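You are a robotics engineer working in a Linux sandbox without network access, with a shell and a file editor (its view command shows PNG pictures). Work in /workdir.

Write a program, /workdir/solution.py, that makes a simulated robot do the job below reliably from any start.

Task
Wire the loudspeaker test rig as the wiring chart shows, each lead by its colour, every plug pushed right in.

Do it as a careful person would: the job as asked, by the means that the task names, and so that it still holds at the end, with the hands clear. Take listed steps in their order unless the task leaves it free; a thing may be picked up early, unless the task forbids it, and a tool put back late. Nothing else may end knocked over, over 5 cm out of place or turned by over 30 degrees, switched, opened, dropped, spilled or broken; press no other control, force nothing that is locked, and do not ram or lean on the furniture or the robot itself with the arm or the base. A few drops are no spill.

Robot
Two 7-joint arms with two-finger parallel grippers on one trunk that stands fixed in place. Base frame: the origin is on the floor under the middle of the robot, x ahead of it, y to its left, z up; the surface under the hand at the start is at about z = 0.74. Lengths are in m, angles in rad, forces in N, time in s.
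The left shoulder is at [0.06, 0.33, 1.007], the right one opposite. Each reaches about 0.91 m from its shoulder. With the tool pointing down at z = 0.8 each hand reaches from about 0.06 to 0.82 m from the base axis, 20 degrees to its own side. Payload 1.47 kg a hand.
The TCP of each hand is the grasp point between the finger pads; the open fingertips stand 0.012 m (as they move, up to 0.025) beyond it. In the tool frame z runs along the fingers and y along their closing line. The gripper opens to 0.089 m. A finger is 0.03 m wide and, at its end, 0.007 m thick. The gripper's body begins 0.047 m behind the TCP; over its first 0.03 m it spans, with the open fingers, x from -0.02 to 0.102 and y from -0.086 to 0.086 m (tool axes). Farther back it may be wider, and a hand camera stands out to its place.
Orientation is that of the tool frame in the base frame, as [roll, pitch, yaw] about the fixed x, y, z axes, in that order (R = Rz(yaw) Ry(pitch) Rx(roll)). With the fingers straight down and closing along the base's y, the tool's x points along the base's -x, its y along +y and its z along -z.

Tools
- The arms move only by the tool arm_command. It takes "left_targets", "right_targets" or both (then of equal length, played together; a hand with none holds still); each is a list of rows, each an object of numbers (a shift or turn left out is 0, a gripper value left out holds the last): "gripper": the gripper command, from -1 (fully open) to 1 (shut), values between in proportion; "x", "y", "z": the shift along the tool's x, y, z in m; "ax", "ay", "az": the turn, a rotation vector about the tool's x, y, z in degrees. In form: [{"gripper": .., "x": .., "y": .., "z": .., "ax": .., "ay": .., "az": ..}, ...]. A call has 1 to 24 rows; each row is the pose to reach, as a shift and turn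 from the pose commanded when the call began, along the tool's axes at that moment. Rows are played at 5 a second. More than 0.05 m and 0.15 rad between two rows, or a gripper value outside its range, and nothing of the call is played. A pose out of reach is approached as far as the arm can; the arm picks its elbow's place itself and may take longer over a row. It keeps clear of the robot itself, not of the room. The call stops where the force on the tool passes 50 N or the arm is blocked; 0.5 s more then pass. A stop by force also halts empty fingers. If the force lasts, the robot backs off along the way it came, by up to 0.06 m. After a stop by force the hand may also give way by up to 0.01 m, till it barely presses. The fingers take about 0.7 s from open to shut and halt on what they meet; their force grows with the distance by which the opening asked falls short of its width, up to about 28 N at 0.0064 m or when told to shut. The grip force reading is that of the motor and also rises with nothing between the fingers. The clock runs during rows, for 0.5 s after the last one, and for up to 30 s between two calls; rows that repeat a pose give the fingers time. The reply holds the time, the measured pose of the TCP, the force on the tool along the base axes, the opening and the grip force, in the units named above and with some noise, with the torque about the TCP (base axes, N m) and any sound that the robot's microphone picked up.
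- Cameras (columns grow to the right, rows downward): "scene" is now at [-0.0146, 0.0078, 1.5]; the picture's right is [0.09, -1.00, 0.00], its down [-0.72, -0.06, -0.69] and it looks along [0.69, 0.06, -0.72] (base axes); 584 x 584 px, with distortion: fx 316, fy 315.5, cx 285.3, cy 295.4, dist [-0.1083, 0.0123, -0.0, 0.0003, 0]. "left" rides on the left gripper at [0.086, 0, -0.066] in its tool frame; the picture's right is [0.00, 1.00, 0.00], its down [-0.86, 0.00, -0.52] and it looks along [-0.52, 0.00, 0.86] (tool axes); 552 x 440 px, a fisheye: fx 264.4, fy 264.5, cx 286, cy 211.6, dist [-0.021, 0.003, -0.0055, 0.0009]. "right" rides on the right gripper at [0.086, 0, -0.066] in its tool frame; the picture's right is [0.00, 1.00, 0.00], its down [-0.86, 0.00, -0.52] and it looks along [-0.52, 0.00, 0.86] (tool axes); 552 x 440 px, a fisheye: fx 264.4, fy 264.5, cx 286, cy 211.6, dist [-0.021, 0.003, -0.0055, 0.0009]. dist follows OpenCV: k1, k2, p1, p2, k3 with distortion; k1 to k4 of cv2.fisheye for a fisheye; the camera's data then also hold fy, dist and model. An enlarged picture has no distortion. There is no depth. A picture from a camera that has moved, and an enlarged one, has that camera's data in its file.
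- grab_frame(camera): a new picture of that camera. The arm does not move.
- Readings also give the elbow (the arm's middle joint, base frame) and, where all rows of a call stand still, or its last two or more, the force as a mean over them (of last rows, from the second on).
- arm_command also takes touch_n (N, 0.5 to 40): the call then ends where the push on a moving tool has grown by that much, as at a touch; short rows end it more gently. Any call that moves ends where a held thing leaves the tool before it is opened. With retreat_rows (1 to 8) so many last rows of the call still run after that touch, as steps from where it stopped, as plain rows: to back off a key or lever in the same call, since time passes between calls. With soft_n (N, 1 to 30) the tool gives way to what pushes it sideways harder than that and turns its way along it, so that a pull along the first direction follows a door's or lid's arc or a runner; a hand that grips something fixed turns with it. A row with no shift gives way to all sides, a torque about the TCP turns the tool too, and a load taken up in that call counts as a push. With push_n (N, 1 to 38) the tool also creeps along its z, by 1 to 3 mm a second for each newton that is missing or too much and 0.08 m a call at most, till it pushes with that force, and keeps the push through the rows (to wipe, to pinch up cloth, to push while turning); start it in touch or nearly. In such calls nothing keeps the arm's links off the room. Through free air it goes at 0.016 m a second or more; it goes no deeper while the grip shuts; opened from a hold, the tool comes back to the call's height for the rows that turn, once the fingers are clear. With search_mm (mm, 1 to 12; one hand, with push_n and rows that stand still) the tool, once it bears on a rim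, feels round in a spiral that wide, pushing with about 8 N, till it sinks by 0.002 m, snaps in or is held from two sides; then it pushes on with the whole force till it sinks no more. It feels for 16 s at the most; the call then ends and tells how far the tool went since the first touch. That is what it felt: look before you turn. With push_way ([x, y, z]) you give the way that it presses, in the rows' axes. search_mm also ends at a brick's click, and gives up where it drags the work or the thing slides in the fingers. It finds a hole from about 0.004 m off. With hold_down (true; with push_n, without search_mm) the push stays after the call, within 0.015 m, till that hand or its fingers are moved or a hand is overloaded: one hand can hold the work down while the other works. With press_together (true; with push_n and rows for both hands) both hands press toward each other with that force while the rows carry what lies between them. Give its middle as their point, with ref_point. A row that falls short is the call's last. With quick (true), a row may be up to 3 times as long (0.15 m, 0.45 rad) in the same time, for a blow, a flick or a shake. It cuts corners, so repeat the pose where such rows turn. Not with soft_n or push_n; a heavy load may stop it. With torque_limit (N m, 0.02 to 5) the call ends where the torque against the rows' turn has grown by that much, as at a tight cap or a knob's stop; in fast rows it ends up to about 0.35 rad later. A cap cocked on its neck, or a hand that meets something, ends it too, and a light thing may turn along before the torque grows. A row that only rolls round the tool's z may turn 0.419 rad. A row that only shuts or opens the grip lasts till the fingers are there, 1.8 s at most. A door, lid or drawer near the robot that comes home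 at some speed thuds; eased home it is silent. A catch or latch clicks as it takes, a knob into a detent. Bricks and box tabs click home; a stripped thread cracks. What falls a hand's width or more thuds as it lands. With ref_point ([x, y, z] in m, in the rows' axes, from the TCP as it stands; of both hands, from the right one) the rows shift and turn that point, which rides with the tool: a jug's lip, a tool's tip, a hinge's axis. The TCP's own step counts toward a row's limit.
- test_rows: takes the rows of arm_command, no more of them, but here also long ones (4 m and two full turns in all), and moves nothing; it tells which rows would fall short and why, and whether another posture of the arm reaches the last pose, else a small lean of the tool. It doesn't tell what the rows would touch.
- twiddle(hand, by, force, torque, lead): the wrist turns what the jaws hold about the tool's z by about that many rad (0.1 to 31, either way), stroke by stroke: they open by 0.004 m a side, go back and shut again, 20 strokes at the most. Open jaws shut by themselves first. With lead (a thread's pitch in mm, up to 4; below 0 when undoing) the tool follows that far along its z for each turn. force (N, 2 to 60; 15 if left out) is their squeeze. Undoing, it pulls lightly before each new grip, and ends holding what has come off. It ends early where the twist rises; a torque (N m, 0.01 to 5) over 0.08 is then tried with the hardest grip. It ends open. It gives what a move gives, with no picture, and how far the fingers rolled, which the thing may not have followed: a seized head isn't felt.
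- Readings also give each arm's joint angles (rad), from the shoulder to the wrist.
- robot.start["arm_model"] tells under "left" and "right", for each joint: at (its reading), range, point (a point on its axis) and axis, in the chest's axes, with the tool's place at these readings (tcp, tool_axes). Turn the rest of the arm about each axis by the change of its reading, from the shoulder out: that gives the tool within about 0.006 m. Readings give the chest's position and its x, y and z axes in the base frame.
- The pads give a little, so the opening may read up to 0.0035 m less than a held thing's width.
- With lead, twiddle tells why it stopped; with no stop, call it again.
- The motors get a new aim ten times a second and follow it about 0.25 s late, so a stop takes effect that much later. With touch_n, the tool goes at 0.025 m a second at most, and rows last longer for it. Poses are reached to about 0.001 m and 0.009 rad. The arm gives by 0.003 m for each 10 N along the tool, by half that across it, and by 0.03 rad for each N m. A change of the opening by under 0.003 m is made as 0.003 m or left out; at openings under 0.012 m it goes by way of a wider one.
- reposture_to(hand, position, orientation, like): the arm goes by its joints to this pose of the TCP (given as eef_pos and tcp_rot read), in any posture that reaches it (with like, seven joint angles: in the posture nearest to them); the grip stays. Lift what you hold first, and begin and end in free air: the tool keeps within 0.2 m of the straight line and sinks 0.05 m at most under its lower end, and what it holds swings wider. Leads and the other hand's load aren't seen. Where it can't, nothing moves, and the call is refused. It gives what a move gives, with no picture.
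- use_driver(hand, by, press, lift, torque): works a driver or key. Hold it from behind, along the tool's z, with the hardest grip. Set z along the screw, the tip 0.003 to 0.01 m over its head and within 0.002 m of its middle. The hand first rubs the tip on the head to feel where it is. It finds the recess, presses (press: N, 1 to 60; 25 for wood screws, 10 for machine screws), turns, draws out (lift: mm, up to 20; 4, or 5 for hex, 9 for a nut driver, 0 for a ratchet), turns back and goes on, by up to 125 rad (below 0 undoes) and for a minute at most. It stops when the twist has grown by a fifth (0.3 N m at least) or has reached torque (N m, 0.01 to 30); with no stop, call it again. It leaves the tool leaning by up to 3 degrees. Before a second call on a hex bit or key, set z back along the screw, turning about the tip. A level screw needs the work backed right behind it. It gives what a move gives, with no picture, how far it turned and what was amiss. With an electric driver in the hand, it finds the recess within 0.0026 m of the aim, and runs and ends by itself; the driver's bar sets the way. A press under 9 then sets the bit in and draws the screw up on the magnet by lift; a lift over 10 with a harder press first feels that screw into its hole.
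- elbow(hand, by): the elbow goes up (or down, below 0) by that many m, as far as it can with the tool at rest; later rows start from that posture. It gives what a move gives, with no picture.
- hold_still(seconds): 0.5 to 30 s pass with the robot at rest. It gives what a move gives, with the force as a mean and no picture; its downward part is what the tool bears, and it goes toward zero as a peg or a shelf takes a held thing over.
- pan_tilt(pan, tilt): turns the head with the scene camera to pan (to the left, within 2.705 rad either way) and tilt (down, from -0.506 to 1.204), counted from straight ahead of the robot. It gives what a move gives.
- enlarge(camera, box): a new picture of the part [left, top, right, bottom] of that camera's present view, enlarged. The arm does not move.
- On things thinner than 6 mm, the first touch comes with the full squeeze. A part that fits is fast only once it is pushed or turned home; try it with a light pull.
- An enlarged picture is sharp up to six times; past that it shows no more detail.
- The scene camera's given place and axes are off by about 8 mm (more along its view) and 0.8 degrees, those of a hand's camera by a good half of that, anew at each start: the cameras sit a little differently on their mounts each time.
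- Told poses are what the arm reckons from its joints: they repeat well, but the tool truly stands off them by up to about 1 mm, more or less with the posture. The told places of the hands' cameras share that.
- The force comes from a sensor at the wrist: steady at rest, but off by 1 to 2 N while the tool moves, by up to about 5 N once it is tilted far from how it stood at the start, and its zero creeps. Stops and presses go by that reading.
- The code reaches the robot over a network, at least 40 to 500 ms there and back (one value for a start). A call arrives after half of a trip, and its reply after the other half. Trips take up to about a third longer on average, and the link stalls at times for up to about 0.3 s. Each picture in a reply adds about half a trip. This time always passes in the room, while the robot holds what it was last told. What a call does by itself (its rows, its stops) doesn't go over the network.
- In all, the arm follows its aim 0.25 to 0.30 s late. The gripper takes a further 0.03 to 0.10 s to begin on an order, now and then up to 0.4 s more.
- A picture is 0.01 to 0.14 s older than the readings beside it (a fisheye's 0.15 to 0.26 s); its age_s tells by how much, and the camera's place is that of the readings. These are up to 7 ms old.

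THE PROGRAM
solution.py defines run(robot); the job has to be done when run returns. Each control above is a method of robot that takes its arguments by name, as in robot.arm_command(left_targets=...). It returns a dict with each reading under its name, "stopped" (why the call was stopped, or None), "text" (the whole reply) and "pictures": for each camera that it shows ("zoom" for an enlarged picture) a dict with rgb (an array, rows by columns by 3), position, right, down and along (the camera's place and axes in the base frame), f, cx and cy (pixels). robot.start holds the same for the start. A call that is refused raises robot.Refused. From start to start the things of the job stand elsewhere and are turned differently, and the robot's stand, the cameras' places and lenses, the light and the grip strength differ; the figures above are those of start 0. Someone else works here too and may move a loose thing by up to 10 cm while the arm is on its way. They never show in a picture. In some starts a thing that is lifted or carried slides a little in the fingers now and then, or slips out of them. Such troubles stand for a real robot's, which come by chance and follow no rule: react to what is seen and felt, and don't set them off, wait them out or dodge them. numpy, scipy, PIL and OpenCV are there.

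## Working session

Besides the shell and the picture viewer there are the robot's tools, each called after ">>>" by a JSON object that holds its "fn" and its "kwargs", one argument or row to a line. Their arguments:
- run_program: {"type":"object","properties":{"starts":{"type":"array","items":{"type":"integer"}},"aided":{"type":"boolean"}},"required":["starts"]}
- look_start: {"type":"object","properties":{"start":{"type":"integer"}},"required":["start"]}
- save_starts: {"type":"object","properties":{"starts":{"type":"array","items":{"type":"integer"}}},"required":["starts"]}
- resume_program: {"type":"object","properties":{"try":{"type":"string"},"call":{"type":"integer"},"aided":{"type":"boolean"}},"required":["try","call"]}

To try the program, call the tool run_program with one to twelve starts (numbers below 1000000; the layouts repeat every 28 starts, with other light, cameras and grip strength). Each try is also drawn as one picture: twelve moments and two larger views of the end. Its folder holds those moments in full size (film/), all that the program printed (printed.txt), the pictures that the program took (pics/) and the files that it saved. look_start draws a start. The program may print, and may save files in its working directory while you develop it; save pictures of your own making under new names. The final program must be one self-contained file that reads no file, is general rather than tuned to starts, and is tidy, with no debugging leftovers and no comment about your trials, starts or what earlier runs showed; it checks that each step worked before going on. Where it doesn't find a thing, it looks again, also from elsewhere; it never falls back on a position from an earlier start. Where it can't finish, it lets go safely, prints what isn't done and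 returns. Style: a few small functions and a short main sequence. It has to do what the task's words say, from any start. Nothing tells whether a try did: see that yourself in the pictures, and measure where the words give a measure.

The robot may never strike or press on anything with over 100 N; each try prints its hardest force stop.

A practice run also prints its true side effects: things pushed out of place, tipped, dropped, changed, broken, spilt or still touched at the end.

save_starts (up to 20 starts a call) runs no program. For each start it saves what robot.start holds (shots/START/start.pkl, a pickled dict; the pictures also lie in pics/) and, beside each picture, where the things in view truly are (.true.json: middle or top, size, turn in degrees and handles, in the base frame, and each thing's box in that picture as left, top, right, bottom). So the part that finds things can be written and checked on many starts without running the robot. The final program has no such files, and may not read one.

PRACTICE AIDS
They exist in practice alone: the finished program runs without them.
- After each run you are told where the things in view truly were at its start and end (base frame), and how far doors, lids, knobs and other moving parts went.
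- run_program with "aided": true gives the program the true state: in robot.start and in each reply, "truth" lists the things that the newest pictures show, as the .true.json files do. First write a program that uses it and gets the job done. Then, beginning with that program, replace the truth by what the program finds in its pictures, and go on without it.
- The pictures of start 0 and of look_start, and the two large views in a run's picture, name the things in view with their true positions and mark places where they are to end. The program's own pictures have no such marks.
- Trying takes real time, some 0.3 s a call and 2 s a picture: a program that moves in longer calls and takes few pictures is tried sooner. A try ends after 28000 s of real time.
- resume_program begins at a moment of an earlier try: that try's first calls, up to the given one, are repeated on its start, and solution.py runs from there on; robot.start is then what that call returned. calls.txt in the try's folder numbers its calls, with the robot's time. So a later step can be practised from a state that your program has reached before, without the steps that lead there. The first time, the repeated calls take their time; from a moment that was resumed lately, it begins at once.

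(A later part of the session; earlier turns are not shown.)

View /workdir/view/a.png

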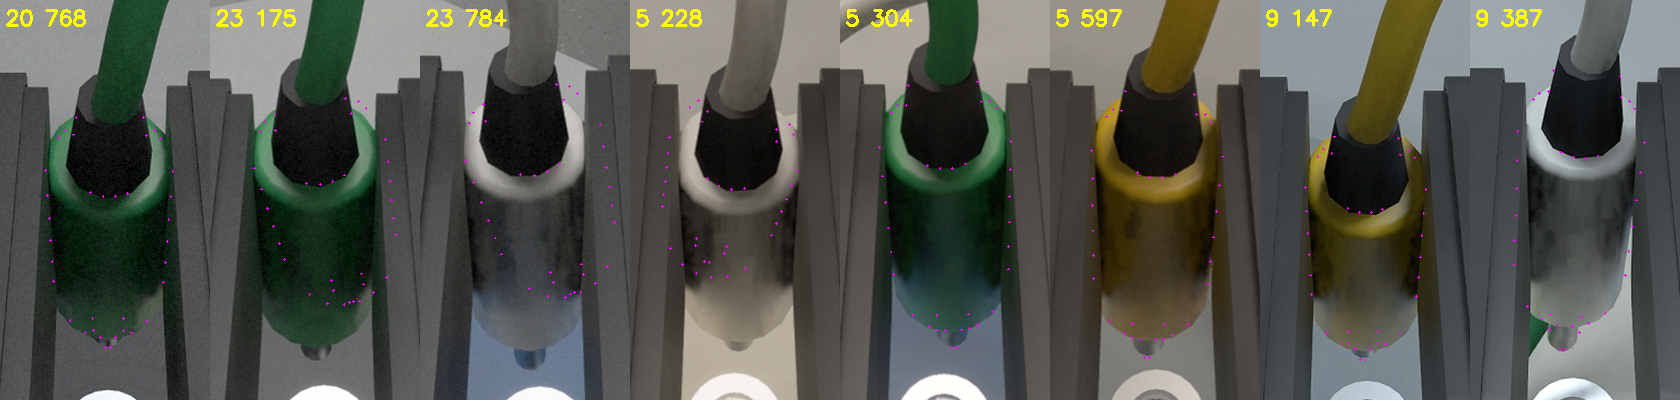

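```bash
cd /workdir/dev; wc -l src/*.py; cat build.py; cat src/00_head.py src/10_geometry.py src/20_arm.py
```

```text
   53 src/00_head.py
  102 src/10_geometry.py
  164 src/20_arm.py
  109 src/30_rig.py
  164 src/40_survey.py
  153 src/50_plugs.py
  178 src/60_choose.py
  210 src/70_work.py
 1133 total
import sys,glob,re
final='final' in sys.argv
parts=[open(f).read() for f in sorted(glob.glob('/workdir/dev/src/*.py'))]
s='\n\n'.join(parts)
if final:
    s=''.join(l for l in s.splitlines(True) if '# DEV' not in l)
else:
    s=s.replace('\nUP = ',open('/workdir/dev/devhead.py').read()+'\nUP = ',1)
    for a in sys.argv[1:]:
        if a.endswith('.py'): s+='\n\n'+open('/workdir/dev/'+a).read()
open('/workdir/dev/sol.py' if 'lib' in sys.argv else '/workdir/solution.py','w').write(s)
"""Wire the loudspeaker test rig as its chart shows.

The rig is found in the first pictures, a hand's camera is calibrated on its
sockets and the chart is read.  Then, lead by lead, each plug is found, taken
by its barrel, stood upright over its socket, aimed by sight and pushed home.
"""
from collections import Counter, namedtuple
from contextlib import suppress
from itertools import product

import cv2
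import numpy as np
from scipy.ndimage import map_coordinates
from scipy.optimize import least_squares
from scipy.spatial.transform import Rotation

UP = np.array([0.0, 0.0, 1.0])

# The rig, in its own frame: u along the row of sockets from the first one,
# v toward the chart, w up from the lids.
SOCKET_U = np.array([0, 34, 99, 133, 167, 232, 266, 300, 334, 399, 433, 467]) / 1000
LIDS = [(-0.027, 0.061, (45, 80, 135)), (0.072, 0.194, (185, 180, 160)),
        (0.205, 0.361, (45, 45, 50)), (0.372, 0.494, (115, 130, 140))]
LID_FRONT, LID_BACK, RIG_HEIGHT = -0.041, 0.058, 0.046
TABLE_Z, WALL_V = 0.74, 0.52
CHART_AXES = np.array([[1, 0, 0], [0, 0.5, 0.866], [0, -0.866, 0.5]]).T
CHART_FOOT, CHART_SIZE = np.array([0.01, 0.30, -RIG_HEIGHT]), (0.42, 0.30)

# The plugs: metal pin, coloured barrel, black strain relief.
BARREL = 0.028
STIFF_END, LEASH = 0.09, 0.32  # a lead drags like a stiff end with a string on it
Kind = namedtuple('Kind', 'rgb radius pin pin_radius')
Plug = namedtuple('Plug', 'front axis')  # the middle of the barrel's front, and the way the pin points
KINDS = {'green': Kind((30, 130, 60), 0.006, 0.014, 0.00175),
         'white': Kind((220, 220, 220), 0.006, 0.014, 0.00175),
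         'yellow': Kind((210, 165, 25), 0.006, 0.014, 0.00175),
         'purple': Kind((115, 50, 160), 0.006, 0.014, 0.00175),
         'red': Kind((185, 35, 35), 0.007, 0.030, 0.0032),
         'blue': Kind((30, 80, 185), 0.007, 0.030, 0.0032)}

# The hand, in the tool frame.
CAMERA_AT = np.array([0.086, 0.0, -0.066])
CAMERA_AXES = np.array([[0, 1, 0], [-0.8563, 0, -0.5165], [-0.5165, 0, 0.8563]]).T
FINGER_END, FINGER_HALF, FULL_GAP = 0.0245, 0.015, 0.089
LEAN = np.radians(13)  # of the fingers over a plug's cord, so that the hand clears the lids with the plug upright
HAND_BALLS = np.array(
    [(0, side * y, z, r) for side in (-1, 1) for y, z, r in
     [(0.012, 0, 0.008), (0.018, -0.025, 0.015), (0.05, -0.05, 0.017), (0.022, -0.09, 0.037), (0.015, -0.125, 0.037)]]
    + [(0, 0, -0.18, 0.045), (0, 0, -0.25, 0.05), (0.086, 0, -0.066, 0.022)])


class Trouble(Exception):
    """A step did not work."""
# ---------------------------------------------------------------- geometry

def unit(v):
    return v / np.maximum(np.linalg.norm(v, axis=-1, keepdims=True), 1e-12)


def level(heading):
    """The level unit vector at this heading."""
    return np.stack([np.cos(heading), np.sin(heading), np.zeros_like(heading)], -1)


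def heading_of(v):
    return np.arctan2(v[..., 1], v[..., 0])


def wrap(angle):
    return (angle + np.pi) % (2 * np.pi) - np.pi


def tool_axes(pose):
    """A pose is x, y, z, the heading of the camera's side, and how far the fingers are swung up that way."""
    out, tilt = level(pose[..., 3]), pose[..., 4:]
    x = np.cos(tilt) * out + np.sin(tilt) * UP
    z = np.sin(tilt) * out - np.cos(tilt) * UP
    return np.stack([x, np.cross(z, x), z], -1)


def pose_with(point, at, heading, tilt):
    """The pose that brings a point of the tool frame to a place."""
    pose = np.concatenate([at, np.stack(np.broadcast_arrays(heading, tilt), -1)], -1)
    pose[..., :3] -= tool_axes(pose) @ point
    return pose


def shifted(pose, by):
    return pose + np.r_[by, 0, 0]


def between(start, end, step, swing):
    """Poses on the straight way from `start` to `end`, no more than `step` metres and `swing` radians apart."""
    change = end - start
    size = max(np.linalg.norm(change[..., :3], axis=-1).max() / step,
               np.linalg.norm(change[..., 3:], axis=-1).max() / swing)
    return [start + t * change for t in np.linspace(0, 1, int(size) + 2)[1:]]


def turn(vector):
    return Rotation.from_rotvec(vector).as_matrix()


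def turn_of(matrix):
    return Rotation.from_matrix(matrix).as_rotvec()


def climb(score, start, spread, rounds=7, count=160):
    """Maximise `score`, which rates many rows of parameters at once."""
    random = np.random.default_rng(0)
    mean, cover = np.array(start, float), np.diag(np.square(spread))
    for _ in range(rounds):
        tries = random.multivariate_normal(mean, cover, count, method='cholesky')
        tries[0] = mean
        best = tries[np.argsort(-score(tries))[:count // 8]]
        mean, cover = best.mean(0), 0.8 * np.cov(best.T) + 0.2 * cover
    return mean, score(mean[None])[0]


def project(picture, points):
    """The pixels at which a picture shows these points."""
    d = points - picture['position']
    x, y, z = d @ picture['right'], d @ picture['down'], d @ picture['along']
    k, r = picture.get('dist'), np.hypot(x, y) + 1e-12
    if picture.get('model') == 'fisheye':
        t = np.arctan2(r, z)
        bent = t * np.polyval([k[3], k[2], k[1], k[0], 1], t * t)
    else:
        bent = r / np.maximum(z, 1e-6)
        if k is not None:
            bent = bent * np.polyval([k[4], k[1], k[0], 1], bent * bent)
    return np.stack([picture['cx'] + picture['f'] * bent * x / r,
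                     picture['cy'] + picture.get('fy', picture['f']) * bent * y / r], -1)


def within(picture, points, border=0):
    pixels, size = project(picture, points), np.array(picture['rgb'].shape[1::-1])
    return np.all((pixels > border) & (pixels < size - 1 - border), -1)


def sample(image, pixels):
    """Values of an image at a two-dimensional array of pixels; zero outside it."""
    return cv2.remap(image, np.clip(pixels, -9, 9999).astype(np.float32), None, cv2.INTER_LINEAR)


def plane(origin, across, along, first, second):
    """A grid of points: `first` steps along `across` by column, `second` along `along` by row."""
    return origin + first[None, :, None] * across + second[:, None, None] * along


def remount(picture, error):
    """The picture with its camera shifted and turned by `error`, in the camera's axes."""
    axes = np.column_stack([picture['right'], picture['down'], picture['along']])
    right, down, along = (axes @ turn(error[3:])).T
    return dict(picture, position=picture['position'] + axes @ error[:3], right=right, down=down, along=along)
# ---------------------------------------------------------------- arms

class Chain:
    """An arm's kinematics, for many postures at once."""

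    def __init__(self, start, side):
        model, chest = start['arm_model'][side], np.array(start['chest axes'])
        self.zero, self.limits = np.array(model['at']), np.array(model['range']).T
        self.points = np.array(model['point']) @ chest + start['chest position']
        self.axes = unit(np.array(model['axis']) @ chest)
        self.tcp = np.array(model['tcp']) @ chest + start['chest position']
        self.tool = (np.array(model['tool_axes']) @ chest).T
        self.cross = np.array([np.cross(np.eye(3), axis) for axis in self.axes])

    def forward(self, q):
        """The tool's place and axes, and each joint's point and axis."""
        angle = (q - self.zero)[..., None, None]
        turns = np.eye(3) + np.sin(angle) * self.cross + (1 - np.cos(angle)) * (self.cross @ self.cross)
        axes, shift, points, joints = np.eye(3), np.zeros((len(q), 3)), [], []
        for i in range(7):
            points.append(axes @ self.points[i] + shift)
            axes = axes @ turns[:, i]
            joints.append(axes @ self.axes[i])
            shift = points[i] - axes @ self.points[i]
        return axes @ self.tcp + shift, axes @ self.tool, np.stack(points, 1), np.stack(joints, 1)

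    def follow(self, q, poses, steps=3):
        """The postures at which the least joint motion from `q` reaches these poses, and by how much they miss."""
        wanted = tool_axes(poses)
        for step in range(steps + 1):
            tcp, tool, points, joints = self.forward(q)
            miss = np.hstack([poses[:, :3] - tcp, 0.3 * turn_of(wanted @ tool.swapaxes(1, 2))])
            if step < steps:
                rates = np.concatenate([np.cross(joints, tcp[:, None] - points), 0.3 * joints], 2)
                square = rates.swapaxes(1, 2) @ rates + 3e-4 * np.eye(6)
                change = (rates @ np.linalg.solve(square, miss[..., None]))[..., 0]
                change *= np.minimum(1, 0.4 / (np.abs(change).max(1, keepdims=True) + 1e-9))
                q = np.clip(q + change, *self.limits)
        return q, np.linalg.norm(miss, axis=1)

    def reach(self, poses, swings=0):
        """Postures for these poses, with the elbow swung to the side by so much, and by how much they miss."""
        hand, bearings = self.axes[0, 2].round(), heading_of(poses[:, :3] - self.points[0])
        q = np.tile([0, 0, 0, 1.9, 0, 1.2, 0], (len(poses), 1))
        q[:, 0], q[:, 2], q[:, 6] = hand * bearings + swings, -swings, wrap(hand * (bearings - poses[:, 3]))
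        return self.follow(q, poses, 16)

    def postures(self, pose):
        """Postures for a pose, with the elbow swung to several sides."""
        q, miss = self.reach(np.tile(pose, (9, 1)), np.linspace(-1.2, 1.2, 9))
        return q[miss < 0.001]

    def balls(self, q):
        """Centres and radii of balls that cover the arm and the hand, without the fingertips."""
        tcp, tool, points, joints = self.forward(q)
        elbow, wrist = points[:, 3], points[:, 5]
        bend = wrist + joints[:, 4] * np.sum((elbow - wrist) * joints[:, 4], 1, keepdims=True)
        links = [elbow + 0.065 * joints[:, 3], elbow - 0.065 * joints[:, 3], (bend + wrist) / 2, wrist]
        hand = tcp[:, None] + HAND_BALLS[:, :3] @ tool.swapaxes(1, 2)
        return np.concatenate([np.stack(links, 1), hand], 1), np.r_[0.055, 0.055, 0.06, 0.06, HAND_BALLS[:, 3]]


class Arm:
    """One arm with its hand and camera."""

    def __init__(self, robot, side):
        self.robot, self.side = robot, side
        self.chain = Chain(robot.start, side)
        self.reading = robot.start
        self.lens = robot.start['pictures'][side]
        self.mount_error, self.cast = np.zeros(6), np.ones(3)

    def read(self, name):
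        return np.array(self.reading[f'{self.side}_{name}'])

    @property
    def axes(self):
        return Rotation.from_euler('xyz', self.read('tcp_rot')).as_matrix()

    @property
    def pose(self):
        x, y, z = self.axes.T
        return np.r_[self.read('eef_pos'), heading_of(np.cross(UP, y)), np.arctan2(x[2], -z[2])]

    def at(self, point):
        """Where a point of the tool frame is."""
        return self.read('eef_pos') + self.axes @ point

    def play(self, poses, gap=None, **options):
        """Run through these poses, one a row; tells whether the hand was stopped."""
        poses, tool = np.array(poses), self.axes
        steps = np.hstack([(poses[:, :3] - self.pose[:3]) @ tool, np.degrees(turn_of(tool.T @ tool_axes(poses)))])
        rows = [dict(zip(('x', 'y', 'z', 'ax', 'ay', 'az'), step)) for step in steps.tolist()]
        if gap is not None:
            rows[0]['gripper'] = float(1 - 2 * gap / FULL_GAP)
        self.reading = self.robot.arm_command(**{f'{self.side}_targets': rows}, **options)
        return bool(self.reading['stopped'])

    def move(self, *way, gap=None, step=0.04):
        """Go straight from pose to pose and come to rest."""
        way = joined(self.pose, way)
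        poses = [pose for leg in zip(way, way[1:]) for pose in between(*leg, step, 0.13)] + [way[-1]]
        for part in np.array_split(poses, (len(poses) + 21) // 22):
            q = self.read('joint angles')[None]  # DEV
            for pose in part: q = self.chain.follow(q, pose[None])[0]  # DEV
            stopped = self.play(part, gap)
            log('   move', self.side, len(part), 'off', ((self.pose - part[-1])[:3] * 1000).round(1), 'q', self.read('joint angles').round(2), 'elbow', self.read('elbow').round(2), 'unforeseen', np.abs(q[0] - self.read('joint angles')).max().round(2), 'near', NOW['near'](self))  # DEV
            if stopped or np.linalg.norm(self.pose[:3] - part[-1, :3]) > 0.015:
                raise Trouble(f'the {self.side} arm did not get there')
            gap = None

    def shift(self, by, **options):
        self.move(shifted(self.pose, by), **options)

    def feel(self, by, force, step=0.003):
        """Go by this much or until the hand is pushed back with `force`; tells whether it was."""
        step = max(step, np.linalg.norm(by) / 23)
        return self.play(between(self.pose, shifted(self.pose, by), step, 1), touch_n=force)

    def nudge(self, by):
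        """Ask for a small shift, whatever the hand is pressed against; tells whether something snapped in."""
        if self.play([shifted(self.pose, by)] * 2):
            raise Trouble(f'the {self.side} hand was stopped')
        return 'snap' in str(self.reading.get('heard'))

    def grip(self, gap):
        self.play([self.pose], gap)

    def swing(self, pose, posture):
        """Go by the joints to a pose, in the given posture."""
        try:
            self.reading = self.robot.reposture_to(
                hand=self.side, position=pose[:3].tolist(), like=posture.tolist(),
                orientation=Rotation.from_matrix(tool_axes(pose)).as_euler('xyz').tolist())
        except self.robot.Refused as refusal:
            raise Trouble(str(refusal))
        log('   swing', self.side, 'off', (self.pose - pose)[:3] * 1000, 'q', self.read('joint angles').round(2), 'dq', (self.read('joint angles') - posture).round(2), 'elbow', self.read('elbow').round(2))  # DEV
        if self.reading['stopped']:
            raise Trouble(f'the {self.side} arm was stopped')

    def camera(self):
        """The hand's camera as the robot would tell it."""
        right, down, along = (self.axes @ CAMERA_AXES).T
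        return dict(self.lens, position=self.at(CAMERA_AT), right=right, down=down, along=along)

    def snap(self, points, margin=12):
        """An enlarged picture of these points, as it comes."""
        pixels = project(remount(self.camera(), self.mount_error), np.asarray(points))
        size = np.array(self.lens['rgb'].shape[1::-1])
        half = np.clip(np.ptp(pixels, axis=0).max() / 2 + margin, 46, 200)
        middle = np.clip((pixels.min(0) + pixels.max(0)) / 2, half, size - half)
        box = np.r_[middle - half, middle + half].round().astype(int)
        return self.robot.enlarge(camera=self.side, box=box.tolist())['pictures']['zoom']

    def look(self, points, margin=12):
        """An enlarged picture of these points, with the camera's true place and its colour cast."""
        return dict(remount(self.snap(points, margin), self.mount_error), cast=self.cast)


def joined(start, way):
    """The way from `start` on, with headings that turn the short way round."""
    way = np.vstack([start, way])
    way[:, 3] = np.unwrap(way[:, 3])
    return way
```

```bash
cd /workdir/dev; cat src/30_rig.py src/40_survey.py
```

```text
# ---------------------------------------------------------------- the rig and the room round it

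class Rig:
    """The row of boxes with its sockets, and the room that is left round it."""

    def __init__(self, origin, heading):
        self.put(origin, heading)
        self.chart = CHART_FOOT - [0.05, 0, 0], CHART_SIZE[0] + 0.15
        self.filled, self.home_u = set(), 0.22

    def put(self, origin, heading):
        self.origin, self.heading, self.axes = np.array(origin), heading, turn(heading * UP)
        self.sockets = self.at(SOCKET_U[:, None] * [1, 0, 0])

    def at(self, local):
        return self.origin + np.asarray(local) @ self.axes.T

    def local(self, points):
        return (points - self.origin) @ self.axes

    def pose(self, u, v, w, heading=0.0, tilt=0.0):
        """A pose in the rig's frame; at heading 0 the camera is on the side away from the chart."""
        return np.r_[self.at([u, v, w]), self.heading - np.pi / 2 + heading, tilt]

    @property
    def home(self):
        return self.pose(self.home_u, 0.12, 0.23)

    def distance(self, points):
        """How far these points are from the table, the wall and all that stands there."""
        def from_box(p, low, high):
            return np.linalg.norm(np.maximum(np.maximum(low - p, p - high), 0), axis=-1)
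        p, (foot, width) = self.local(points), self.chart
        gaps = [p[..., 2] + RIG_HEIGHT, WALL_V - p[..., 1],
                from_box(p, [LIDS[0][0], LID_FRONT, -1], [LIDS[-1][1], LID_BACK, 0]),
                from_box(p, [LIDS[-1][1] + 0.035, -0.1, -1], [2, 1, 0]),
                from_box((p - foot) @ CHART_AXES, [0, 0, -0.15], [width, CHART_SIZE[1], 0])]
        gaps += [from_box(p, [SOCKET_U[i], 0, 0], [SOCKET_U[i], 0, 0.04]) - 0.007 for i in self.filled]
        return np.min(gaps, 0)


def nearness(arm, rig, q, miss=0):
    """How near postures come to things, the joints' ends and the end of reach: 1 is too near."""
    centres, radii = arm.chain.balls(q)
    play = np.minimum(q - arm.chain.limits[0], arm.chain.limits[1] - q)
    return np.column_stack([np.exp((radii - rig.distance(centres)) / (0.2 * radii)), np.exp(-(play - 0.01) / 0.1),
                            np.exp((q[:, 3].clip(max=0.6) - 0.25) / -0.15), np.zeros(len(q)) + miss / 0.002])


def plan(arm, rig, ways, costs, may_swing, leeway):
    """The best of these ways, which begin at one pose: its number and a posture to swing to first."""
    ways, now = np.array([joined(arm.pose, way) for way in ways]), arm.read('joint angles')
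    q, worst, limit = now[None], 0, np.maximum(leeway, 1.1 * nearness(arm, rig, now[None]))
    for pose in between(ways[0, 0], ways[0, 1], 0.06, 0.3):
        q, miss = arm.chain.follow(q, pose[None])
        worst = np.maximum(worst, nearness(arm, rig, q, miss))
    postures = arm.chain.postures(ways[0, 1]) if may_swing else np.zeros((0, 7))
    worst = np.vstack([worst] + [nearness(arm, rig, np.linspace(now, end, 13)[1:]).max(0) for end in postures])
    effort = np.r_[0, 0.15 + 0.1 * np.abs(postures - now).max(1, initial=0)]
    starts = np.vstack([q, postures])
    start, way = np.nonzero(np.tile(np.all(worst < limit, 1, keepdims=True), len(ways)))
    q, worst = starts[start], worst[start]
    for leg in range(1, ways.shape[1] - 1):
        for poses in between(ways[:, leg], ways[:, leg + 1], 0.06, 0.3):
            if len(q):
                q, miss = arm.chain.follow(q, poses[way])
                worst = np.maximum(worst, nearness(arm, rig, q, miss))
                start, way, q, worst = (x[np.all(worst < limit, 1)] for x in (start, way, q, worst))
    if not len(q):
        raise Trouble(f'the {arm.side} arm has no clear way')
    cost = worst.sum(1) + effort[start] + (costs + np.zeros(len(ways)))[way]
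    best = cost.argmin()
    log('  plan', cost[best].round(2), way[best], 'of', len(ways), 'swing' * bool(start[best]), {k: v for k, v in enumerate(worst[best].round(1).tolist()) if v > 0.1})  # DEV
    NOW['cost'] = cost[best], worst[best]  # DEV
    return way[best], starts[start[best]] if start[best] else None


def set_out(arm, rig, ways, costs=0, may_swing=True, leeway=1.0):
    """Go to where the ways begin, in a posture that suits the best of them; gives its number."""
    best, posture = plan(arm, rig, ways, costs, may_swing, leeway)
    if posture is not None:
        arm.swing(ways[best][0], posture)
        best, _ = plan(arm, rig, ways, costs, False, 1.2 * leeway)
    if np.abs(wrap(arm.pose - ways[best][0])).max() > 0.01:
        arm.move(ways[best][0])
    return best


def park(arm, rig):
    """Take the hand up and out to its own side."""
    shoulder, pose = arm.chain.points[0], arm.pose
    above, ways = np.r_[pose[:2], max(pose[2], 1.08), pose[3:]], []
    for bearing in np.sign(shoulder[1]) * np.arange(0.6, -0.7, -0.2):
        turned = bearing - heading_of(pose[:3] - shoulder)
        ways.append([above, np.r_[shoulder + 0.38 * level(bearing) + 0.12 * UP, pose[3] + turned, 0]])
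    arm.move(*ways[set_out(arm, rig, ways, np.arange(len(ways)), may_swing=False)])


def go_home(arm, rig):
    """Bring the open hand to its place over the leads, where the upper arm leans out a little."""
    while np.linalg.norm(rig.home[:2] - arm.chain.points[0, :2]) < 0.54:
        rig.home_u += 0.01
    rise = rig.home[2] + 0.06 * (rig.local(arm.pose[:3])[1] > 0.25) - arm.pose[2]
    if rise > 0.01:
        ways = [[arm.pose, shifted(arm.pose, rise * (UP + share * rig.axes[:, 1]))] for share in (0, -0.3, 0.3)]
        arm.move(ways[set_out(arm, rig, ways, np.arange(3), may_swing=False)][1])
    set_out(arm, rig, [[rig.home]])
    if arm.read('finger_gap') < 0.08:
        arm.grip(FULL_GAP)
# ---------------------------------------------------------------- finding the rig and reading the chart

def match_lids(pictures, step=0.005):
    """The score and the rig of the best fit of the four lids to the pictures as seen from above."""
    u, v = np.meshgrid(np.arange(-0.045, 0.51, step), np.arange(-0.06, 0.08, step))
    pattern = np.full(u.shape + (3,), 135, np.float32)
    for first, last, rgb in LIDS:
        pattern[(u > first) & (u < last) & (v > LID_FRONT) & (v < LID_BACK)] = rgb
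    vivid = np.float32(2 * np.eye(3) - 0.5)
    middle, span = np.array([0.55, 0, TABLE_Z + RIG_HEIGHT]), np.arange(-0.65, 0.65, step)
    best = -1, None
    for heading in np.radians(np.arange(-90, 90, 2.0)):
        axes = turn(heading * UP)
        grid = plane(middle, axes[:, 0], axes[:, 1], span, span)
        scores = [cv2.matchTemplate(sample(p['rgb'], project(p, grid)) @ vivid, pattern @ vivid, cv2.TM_CCOEFF_NORMED)
                  for p in pictures]
        score = np.sum(np.clip(scores, 0, 1) ** 2, 0)
        if score.max() > best[0]:
            corner = grid[np.unravel_index(score.argmax(), score.shape)]
            best = score.max(), Rig(corner - axes @ [u[0, 0], v[0, 0], 0], heading)
    return best


def find_rig(robot):
    """Where the rig roughly is; the head looks round if the first pictures do not show it."""
    pictures = list(robot.start['pictures'].values())
    for pan in (0.0, -0.5, 0.5, None):
        score, rig = match_lids(pictures)
        if score > 0.55:
            return rig
        if pan is not None:
            robot.pan_tilt(pan=pan, tilt=0.85)
            pictures = pictures[:3] + [robot.grab_frame(camera='scene')['pictures']['scene']]
    raise Trouble('the rig was not found')


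def ringness(picture, grid, radius):
    """For each point of a grid, how much the picture round it consists of rings, from 0 to 1."""
    grey = cv2.GaussianBlur(sample(picture['rgb'], project(picture, grid)).mean(2, dtype=np.float32), (0, 0), 0.7)
    n = round(radius / np.linalg.norm(grid[0, 1] - grid[0, 0]))
    band = np.ceil(np.hypot(*np.mgrid[-n:n + 1, -n:n + 1])).clip(1)

    def mean(image, mask):
        return cv2.filter2D(image, -1, np.float32(mask / mask.sum()))
    middle = mean(grey, band <= n)
    rings = sum((band == k).sum() * (mean(grey, band == k) - middle) ** 2 for k in range(1, n + 1))
    whole = cv2.erode(np.uint8(within(picture, grid)), np.uint8(band <= n), borderValue=0)
    return whole * rings / (band <= n).sum() / (mean(grey * grey, band <= n) - middle ** 2 + 20)


def find_socket(picture, guess, reach, radius=0.0085, step=0.0003):
    """The middle of the socket near `guess`, at its height, or None."""
    span = np.arange(-1, 1, step / (reach + radius)) * (reach + radius)
    score = ringness(picture, plane(guess, *np.eye(3)[:2], span, span), radius)
    row, column = np.unravel_index(score.argmax(), score.shape)
    near = score[row - 1:row + 2, column - 1:column + 2]
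    NOW['ring'] = score.max()  # DEV
    if score.max() < 0.55 or near.min() <= 0:
        return None
    fine = [(a - c) / (2 * (a - 2 * b + c)) for a, b, c in (near[1], near[:, 1])]
    return guess + np.r_[span[[column, row]] + step * np.array(fine), 0]


def find_row(pictures, rig, step=0.001):
    """Shift and turn the rig so that its sockets fall on rings."""
    u, v = np.arange(-0.06, 0.53, step), np.arange(-0.06, 0.06, step)
    score = np.max([ringness(p, plane(rig.origin, *rig.axes.T[:2], u, v), 0.0085) for p in pictures], 0)
    score = cv2.dilate(score, np.ones((3, 3)))
    across, share = np.arange(-0.044, 0.045, 0.002), SOCKET_U / SOCKET_U[-1]
    ends = np.array(list(product(np.arange(-0.03, 0.031, 0.002), np.arange(-0.018, 0.019, 0.006), across, across)))
    start, stretch, first, last = ends.T[..., None]
    columns, rows = SOCKET_U + start + stretch * (share - 0.5), first + (last - first) * share
    total = score[np.rint((rows - v[0]) / step).astype(int), np.rint((columns - u[0]) / step).astype(int)].mean(1)
    start, _, first, last = ends[total.argmax()]
    log('row', total.max(), ends[total.argmax()])  # DEV
    if total.max() < 0.4:
        raise Trouble('the sockets were not found')
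    rig.put(rig.at([start, first, 0]), rig.heading + (last - first) / SOCKET_U[-1])


def adjust(arm, rig, pictures, reach):
    """Fit the camera's mount and the sockets to the rings in the pictures; gives the misses in metres."""
    seen = []
    for picture in pictures:
        true = remount(picture, arm.mount_error)
        found = {i: find_socket(true, rig.sockets[i], reach) for i in np.flatnonzero(within(true, rig.sockets))}
        found = {i: place for i, place in found.items() if place is not None}
        if found:
            places = np.array(list(found.values()))
            scale = ((places - true['position']) @ true['along'])[:, None] / true['f']
            seen.append((picture, list(found), project(true, places), scale))
    if not seen:
        raise Trouble('the sockets were not found')

    def misses(x):
        rig.put(x[6:9], x[9])
        return np.concatenate([(project(remount(picture, x[:6]), rig.sockets[which]) - pixels) * scale
                               for picture, which, pixels, scale in seen]).ravel()
    fit = least_squares(lambda x: np.r_[misses(x) / 0.0003, x[:3] / 0.006, x[3:6] / 0.008,
                                        (x[8] - TABLE_Z - RIG_HEIGHT) / 0.004],
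                        np.r_[arm.mount_error, rig.origin, rig.heading], loss='soft_l1', x_scale=0.001)
    arm.mount_error = fit.x[:6]
    log('adjust', [len(s[1]) for s in seen], (fit.x[:6] * 1000).round(1), fit.x[6:10], np.percentile(np.abs(misses(fit.x)), [50, 90, 100]) * 1000)  # DEV
    return np.abs(misses(fit.x))


def calibrate(arm, rig):
    """Find the sockets and the true mount of the hand's camera, from several sides."""
    pictures = [arm.snap(rig.sockets[part], 40) for part in (slice(0, 4), slice(4, 8), slice(8, 12))]
    find_row([remount(p, arm.mount_error) for p in pictures], rig)
    adjust(arm, rig, pictures, 0.012)
    for u, v, w, heading, tilt in [(0.10, 0.0, 0.09, -1.2, 0), (0.15, 0.05, 0.07, 0, 1.2),
                                   (0.32, 0.05, 0.07, 0, 1.2), (0.36, 0.0, 0.09, 1.2, 0)]:
        changes = np.array(list(product([0, -0.4, 0.4, -0.8, 0.8], [1, 0.7, 0.3], [0, -0.08, 0.08])))
        ways = [[rig.home, rig.pose(u + du, v, w, heading + turned, tilt * share)] for turned, share, du in changes]
        arm.move(ways[set_out(arm, rig, ways, np.abs(changes - [0, 1, 0]) @ [2, 4, 4])][1])
        nearest = np.argsort(np.linalg.norm(rig.sockets - arm.at([0, 0, 0.05]), axis=1))[:4]
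        pictures.append(arm.snap(rig.sockets[nearest], 25))
        adjust(arm, rig, pictures, 0.012)
        arm.move(rig.home)
    misses = adjust(arm, rig, pictures, 0.003)
    dump('calib', pictures=pictures, error=arm.mount_error, origin=rig.origin, heading=rig.heading, sockets=rig.sockets)  # DEV
    if np.sum(misses < 0.001) < 30:
        raise Trouble("the hand's camera could not be calibrated")
    table = plane(rig.at([0.1, 0.08, -RIG_HEIGHT]), *rig.axes.T[:2], *np.tile(np.arange(0, 0.2, 0.004), (2, 1)))
    picture = arm.look(table.reshape(-1, 3))
    grey = np.median(sample(picture['rgb'], project(picture, table)), (0, 1))
    arm.cast = grey / grey.mean()


def chart_dots(picture, rig, step=0.001):
    """The colours and the places of the chart's twelve dots."""
    axes, u, up = rig.axes @ CHART_AXES, np.arange(-0.1, 0.56, step), np.arange(0.13, 0.25, step)
    grid = plane(rig.at(CHART_FOOT), axes[:, 0], axes[:, 1], u, up)
    discs = cv2.dilate(ringness(picture, grid, 0.014), np.ones((3, 3)))
    share = SOCKET_U / SOCKET_U[-1]
    heights = np.arange(0.14, 0.24, 0.002)
    rows = np.array([(start, width, height - rise, height + rise) for start, width, height, rise in product(
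        np.arange(-0.09, 0.14, 0.002), np.arange(0.34, 0.41, 0.003), heights, np.arange(-0.008, 0.009, 0.004))])
    columns = np.rint((rows[:, :1] + rows[:, 1:2] * share - u[0]) / step).astype(int)
    lines = np.rint((rows[:, 2:3] + (rows[:, 3:] - rows[:, 2:3]) * share - up[0]) / step).astype(int)
    best = discs[lines, columns].mean(1).argmax()
    flat = cv2.GaussianBlur(sample(picture['rgb'], project(picture, grid)), (0, 0), 2)
    log('chart', discs[lines[best], columns[best]].round(2), rows[best])  # DEV
    return flat[lines[best], columns[best]] / picture['cast'], grid[lines[best], columns[best]]


def read_chart(arm, rig):
    """Which two sockets each colour joins; also notes where the chart stands."""
    for u, tilt in (0.22, -0.8), (0.14, -0.6), (0.30, -0.6), (0.22, -0.3):
        way = [rig.home, rig.pose(u, 0.12, 0.23, 0, tilt)]
        set_out(arm, rig, [way])
        arm.move(way[1])
        picture = arm.look(rig.at([[-0.06, 0.39, 0.11], [0.54, 0.39, 0.11]]), 0)
        dump('chart', pictures=[picture], origin=rig.origin, heading=rig.heading)  # DEV
        arm.move(rig.home)
        colours, places = chart_dots(picture, rig)
        wanted = chroma(np.array([kind.rgb for kind in KINDS.values()]))
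        nearest = np.linalg.norm(chroma(colours)[:, None] - 0.85 * wanted, axis=2).argmin(1)
        wiring = {colour: np.flatnonzero(nearest == k).tolist() for k, colour in enumerate(KINDS)}
        if all(len(sockets) == 2 for sockets in wiring.values()):
            rig.chart = np.r_[rig.local(places[[0, -1]])[:, 0].mean() - 0.225, CHART_FOOT[1:]], 0.45
            return wiring
    raise Trouble('the chart could not be read')
```

```bash
cd /workdir/dev; cat src/50_plugs.py
```

```text
# ---------------------------------------------------------------- seeing plugs

def chroma(rgb):
    """Colours without their brightness."""
    return (rgb + 6) / (rgb + 6).sum(-1, keepdims=True) - 1 / 3


def features(picture, colour):
    """For each pixel: how much it has this plug colour, and the logarithms of its red, green and blue."""
    rgb = cv2.GaussianBlur(picture['rgb'].astype(np.float32), (0, 0), 1.0) / np.float32(picture['cast'])
    found, wanted = chroma(rgb), chroma(np.float32(KINDS[colour].rgb))
    if colour == 'white':
        size = 2 * min(round(0.017 * picture['f'] / (picture['position'][2] - TABLE_Z)), 100) + 1
        ground = cv2.medianBlur(np.uint8(rgb.max(2).clip(0, 255)), size)
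        tint = np.clip(np.log((rgb.mean(2) + 8) / (ground + 8.0)) / 0.25, -0.3, 1)
        tint *= np.clip(2 - np.linalg.norm(found, axis=2) / 0.04, 0, 1)
    else:
        along = found @ unit(wanted)
        aside = np.linalg.norm(found - along[..., None] * unit(wanted), axis=2)
        tint = np.clip(1.8 * (along - 1.3 * aside) / np.linalg.norm(wanted), 0, 1)
    return np.dstack([tint, np.log(rgb + 8)]).astype(np.float32)


def spot_plugs(pictures, colour, middle, axes, size):
    """How much a plug seems to lie at each of many places and headings round `middle`: scores, places, headings."""
    u, v = (np.arange(-n // 2 - 34, n // 2 + 34) / 1000 for n in np.rint(np.array(size) * 1000))
    grid, headings, total = plane(middle, *axes.T[:2], u, v), np.arange(0, 2 * np.pi, np.pi / 16), []
    for picture in pictures:
        view = cv2.GaussianBlur(sample(features(picture, colour), project(picture, grid)), (0, 0), 1.2)
        view[~within(picture, grid, 3)] = np.nan
        tint, light, scores = view[..., 0], view[..., 1:].max(2), []
        for c, s in zip(np.cos(headings), np.sin(headings)):
            def at(image, *places):
                steps = [(round(34 + a * s + b * c), round(34 + a * c - b * s)) for a, b in places]
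                return np.array([image[i:i + len(v) - 68:2, j:j + len(u) - 68:2] for i, j in steps])
            barrel = at(tint, *product((-8, 0, 8), (-3.5, 3.5)))
            round_it = at(tint, (-6, 12), (6, 12), (-6, -12), (6, -12), (22, 5), (22, -5), (-21, 0))
            fill = np.clip((barrel.mean(0) + barrel.min(0)) / 2 - round_it, -0.5, 1).mean(0).clip(0)
            dark = at(light, (-21, 10), (-21, -10), (0, 0)).mean(0) - at(light, (-19, 0), (-21, 0)).mean(0)
            cord = np.fmax.reduce(at(tint, *product((-31,), (-6, -3, 0, 3, 6))), initial=0)
            scores.append(fill * np.clip(dark / 0.6, 0, 1) * np.clip(0.5 + cord, 0, 1))
        total.append(scores)
    total = np.array(total)
    total = np.nansum(total, 0) / np.isfinite(total).sum(0).clip(1)
    return total, grid[34:-34:2, 34:-34:2], headings + heading_of(axes[:, 0])


def peaks(scores, places, headings, least):
    """The separate best places of such a map, as scores and plugs."""
    best, found = scores.max(0), []
    while best.max() > least and len(found) < 6:
        where = np.unravel_index(best.argmax(), best.shape)
        axis = level(headings[scores[:, where[0], where[1]].argmax()])
        found.append((best.max(), Plug(places[where] + axis * BARREL / 2, axis)))
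        best[np.linalg.norm(places - places[where], axis=2) < 0.025] = 0
    return found


def outline(kind, fronts, axes, eye):
    """Points on the outlines of plugs as seen from `eye`, their outward normals, and which part each is of."""
    sight = unit(fronts - axes * BARREL / 2 - eye)
    away = np.sum(axes * sight, 1, keepdims=True)
    side, ahead = unit(np.cross(axes, sight)), unit(axes - away * sight)
    bulge, marks = np.sign(away) * unit(away * axes - sight), []

    def edge(part, radius, *distances):
        for distance, sign in product(distances, (-1, 1)):
            marks.append((fronts + distance * axes + sign * radius * side, sign * side, part))

    def rim(part, radius, distance, bend, facing, *shares):
        for share in np.r_[shares, np.negative(shares)]:
            rest = np.sqrt(1 - share ** 2)
            marks.append((fronts + distance * axes + radius * (share * side + bend * rest * bulge),
                          unit(bend * facing * share * np.abs(away) * side + facing * rest * ahead), part))
    edge('barrel', kind.radius, *np.linspace(-BARREL + 0.002, -0.002, 6))
    rim('front', kind.radius - 0.0005, -0.0002, 1, 1, 0.15, 0.45, 0.75)
    rim('barrel', kind.radius - 0.0005, 0.0004 - BARREL, -1, -1, 0.78, 0.88)
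    rim('neck', np.where(away > 0, 0.00375, -kind.radius), -BARREL, 1, -1, 0.15, 0.45)
    edge('relief', 0.0033, -BARREL - 0.0045)
    edge('relief', 0.0030, -BARREL - 0.0075)
    edge('pin', kind.pin_radius, *(kind.pin * np.array([0.55, 0.8])))
    rim('pin', kind.pin_radius / 2, kind.pin, 1, 1, 0.3)
    points, normals, parts = zip(*marks)
    return np.stack(points, 1), np.stack(normals, 1), np.array(parts)


def outline_steps(picture, image, kind, fronts, axes, blur):
    """By how much the image is higher inside these plugs' outlines than outside, and the part at each point."""
    points, normals, parts = outline(kind, fronts, axes, picture['position'])
    inside, outside = (sample(image, project(picture, points + sign * blur * normals)) for sign in (-1, 1))
    return (inside - outside) * within(picture, points)[..., None], parts


def lying_score(picture, image, kind, fronts, axes, blur):
    """How well the picture shows these plugs from the side, where their colour stands out."""
    step, parts = outline_steps(picture, image, kind, fronts, axes, blur)
    tint, light, any_edge = step[..., 0], step[..., 1:].mean(2), np.linalg.norm(step[..., 1:], axis=2)
    return np.select([parts == 'relief', parts == 'pin'], [np.tanh(-light / 0.5), np.tanh(any_edge / 0.5)],
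                     0.7 * np.tanh(1.2 * tint) + 0.3 * np.tanh(any_edge / 0.8)).mean(1)


def upright_score(picture, image, kind, fronts, axes, also):
    """How well the picture shows these plugs from behind: by the relief, the front's edge and one more part."""
    step, parts = outline_steps(picture, image[..., 1:], kind, fronts, axes, 0.00035)
    edge = np.linalg.norm(step, axis=2)
    edge /= edge + 0.25
    return (0.27 * np.tanh(step[:, parts == 'neck'].max(2)).mean(1) + 0.33 * edge[:, parts == 'front'].mean(1)
            + 0.12 * np.tanh(-step[:, parts == 'relief'].max(2) / 0.6).mean(1) + 0.28 * edge[:, parts == also].mean(1))


def fit_plug(pictures, colour, guess):
    """The plug that best fits the outlines in the pictures, and its score."""
    views = [(picture, features(picture, colour)) for picture in pictures]

    def plugs(x):
        axes = level(x[:, 3]) * np.cos(x[:, 4:]) - UP * np.sin(x[:, 4:])
        return x[:, :3] + axes * BARREL / 2, axes
    x = np.r_[guess.front - guess.axis * BARREL / 2, heading_of(guess.axis), np.arcsin(-guess.axis[2])]
    for blur, spread in (0.0025, 1.0), (0.0012, 0.4), (0.0005, 0.15):
        x, score = climb(lambda x: np.mean([lying_score(*view, KINDS[colour], *plugs(x), blur) for view in views], 0),
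                         x, spread * np.array([0.003, 0.003, 0.004, 0.15, 0.25]))
    front, axis = plugs(x[None])
    return score, Plug(front[0], axis[0])


def fit_held(arm, picture, colour, guess):
    """The score and the plug between the fingers, which may have slid along its axis or turned, in the tool frame."""
    image, axes, tcp = features(picture, colour), arm.axes, arm.pose[:3]

    def plugs(x):
        slide, aside, lean = x[:, :1], x[:, 1:2], x[:, 2] + np.arcsin(guess.axis[2])
        axis = np.column_stack([-np.cos(lean), 0 * lean, np.sin(lean)])
        middle = (guess.front + (slide - BARREL / 2) * guess.axis) * [1, 0, 1] + aside * [0, 1, 0]
        return middle + axis * BARREL / 2, axis

    def score(x):
        front, axis = plugs(x)
        seen = upright_score(picture, image, KINDS[colour], tcp + front @ axes.T, axis @ axes.T, 'pin')
        return seen - 0.02 * np.log1p(np.sum(np.square(x / [0.003, 0.001, 0.06]), 1))
    grid = np.array(list(product(np.arange(-0.01, 0.01, 0.0004), (-0.0008, 0, 0.0008), np.arange(-0.25, 0.25, 0.01))))
    x, best = climb(score, grid[score(grid).argmax()], [0.0003, 0.0004, 0.008], 5)
    front, axis = plugs(x[None])
    return best, Plug(front[0], axis[0])


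def standing(picture, colour, place):
    """By how much a plug stands proud in the socket at this place, or None if none is seen there."""
    heights = np.arange(-0.003, KINDS[colour].pin, 0.0002)
    fronts, axes = place + heights[:, None] * UP, np.tile(-UP, (len(heights), 1))
    scores = upright_score(picture, features(picture, colour), KINDS[colour], fronts, axes, 'barrel')
    log('  standing', colour, round(heights[scores.argmax()] * 1000, 1), round(scores.max(), 2))  # DEV
    dump('seat', pictures=[picture], colour=colour, socket=place, height=heights[scores.argmax()])  # DEV
    return heights[scores.argmax()] if scores.max() > 0.5 else None
```

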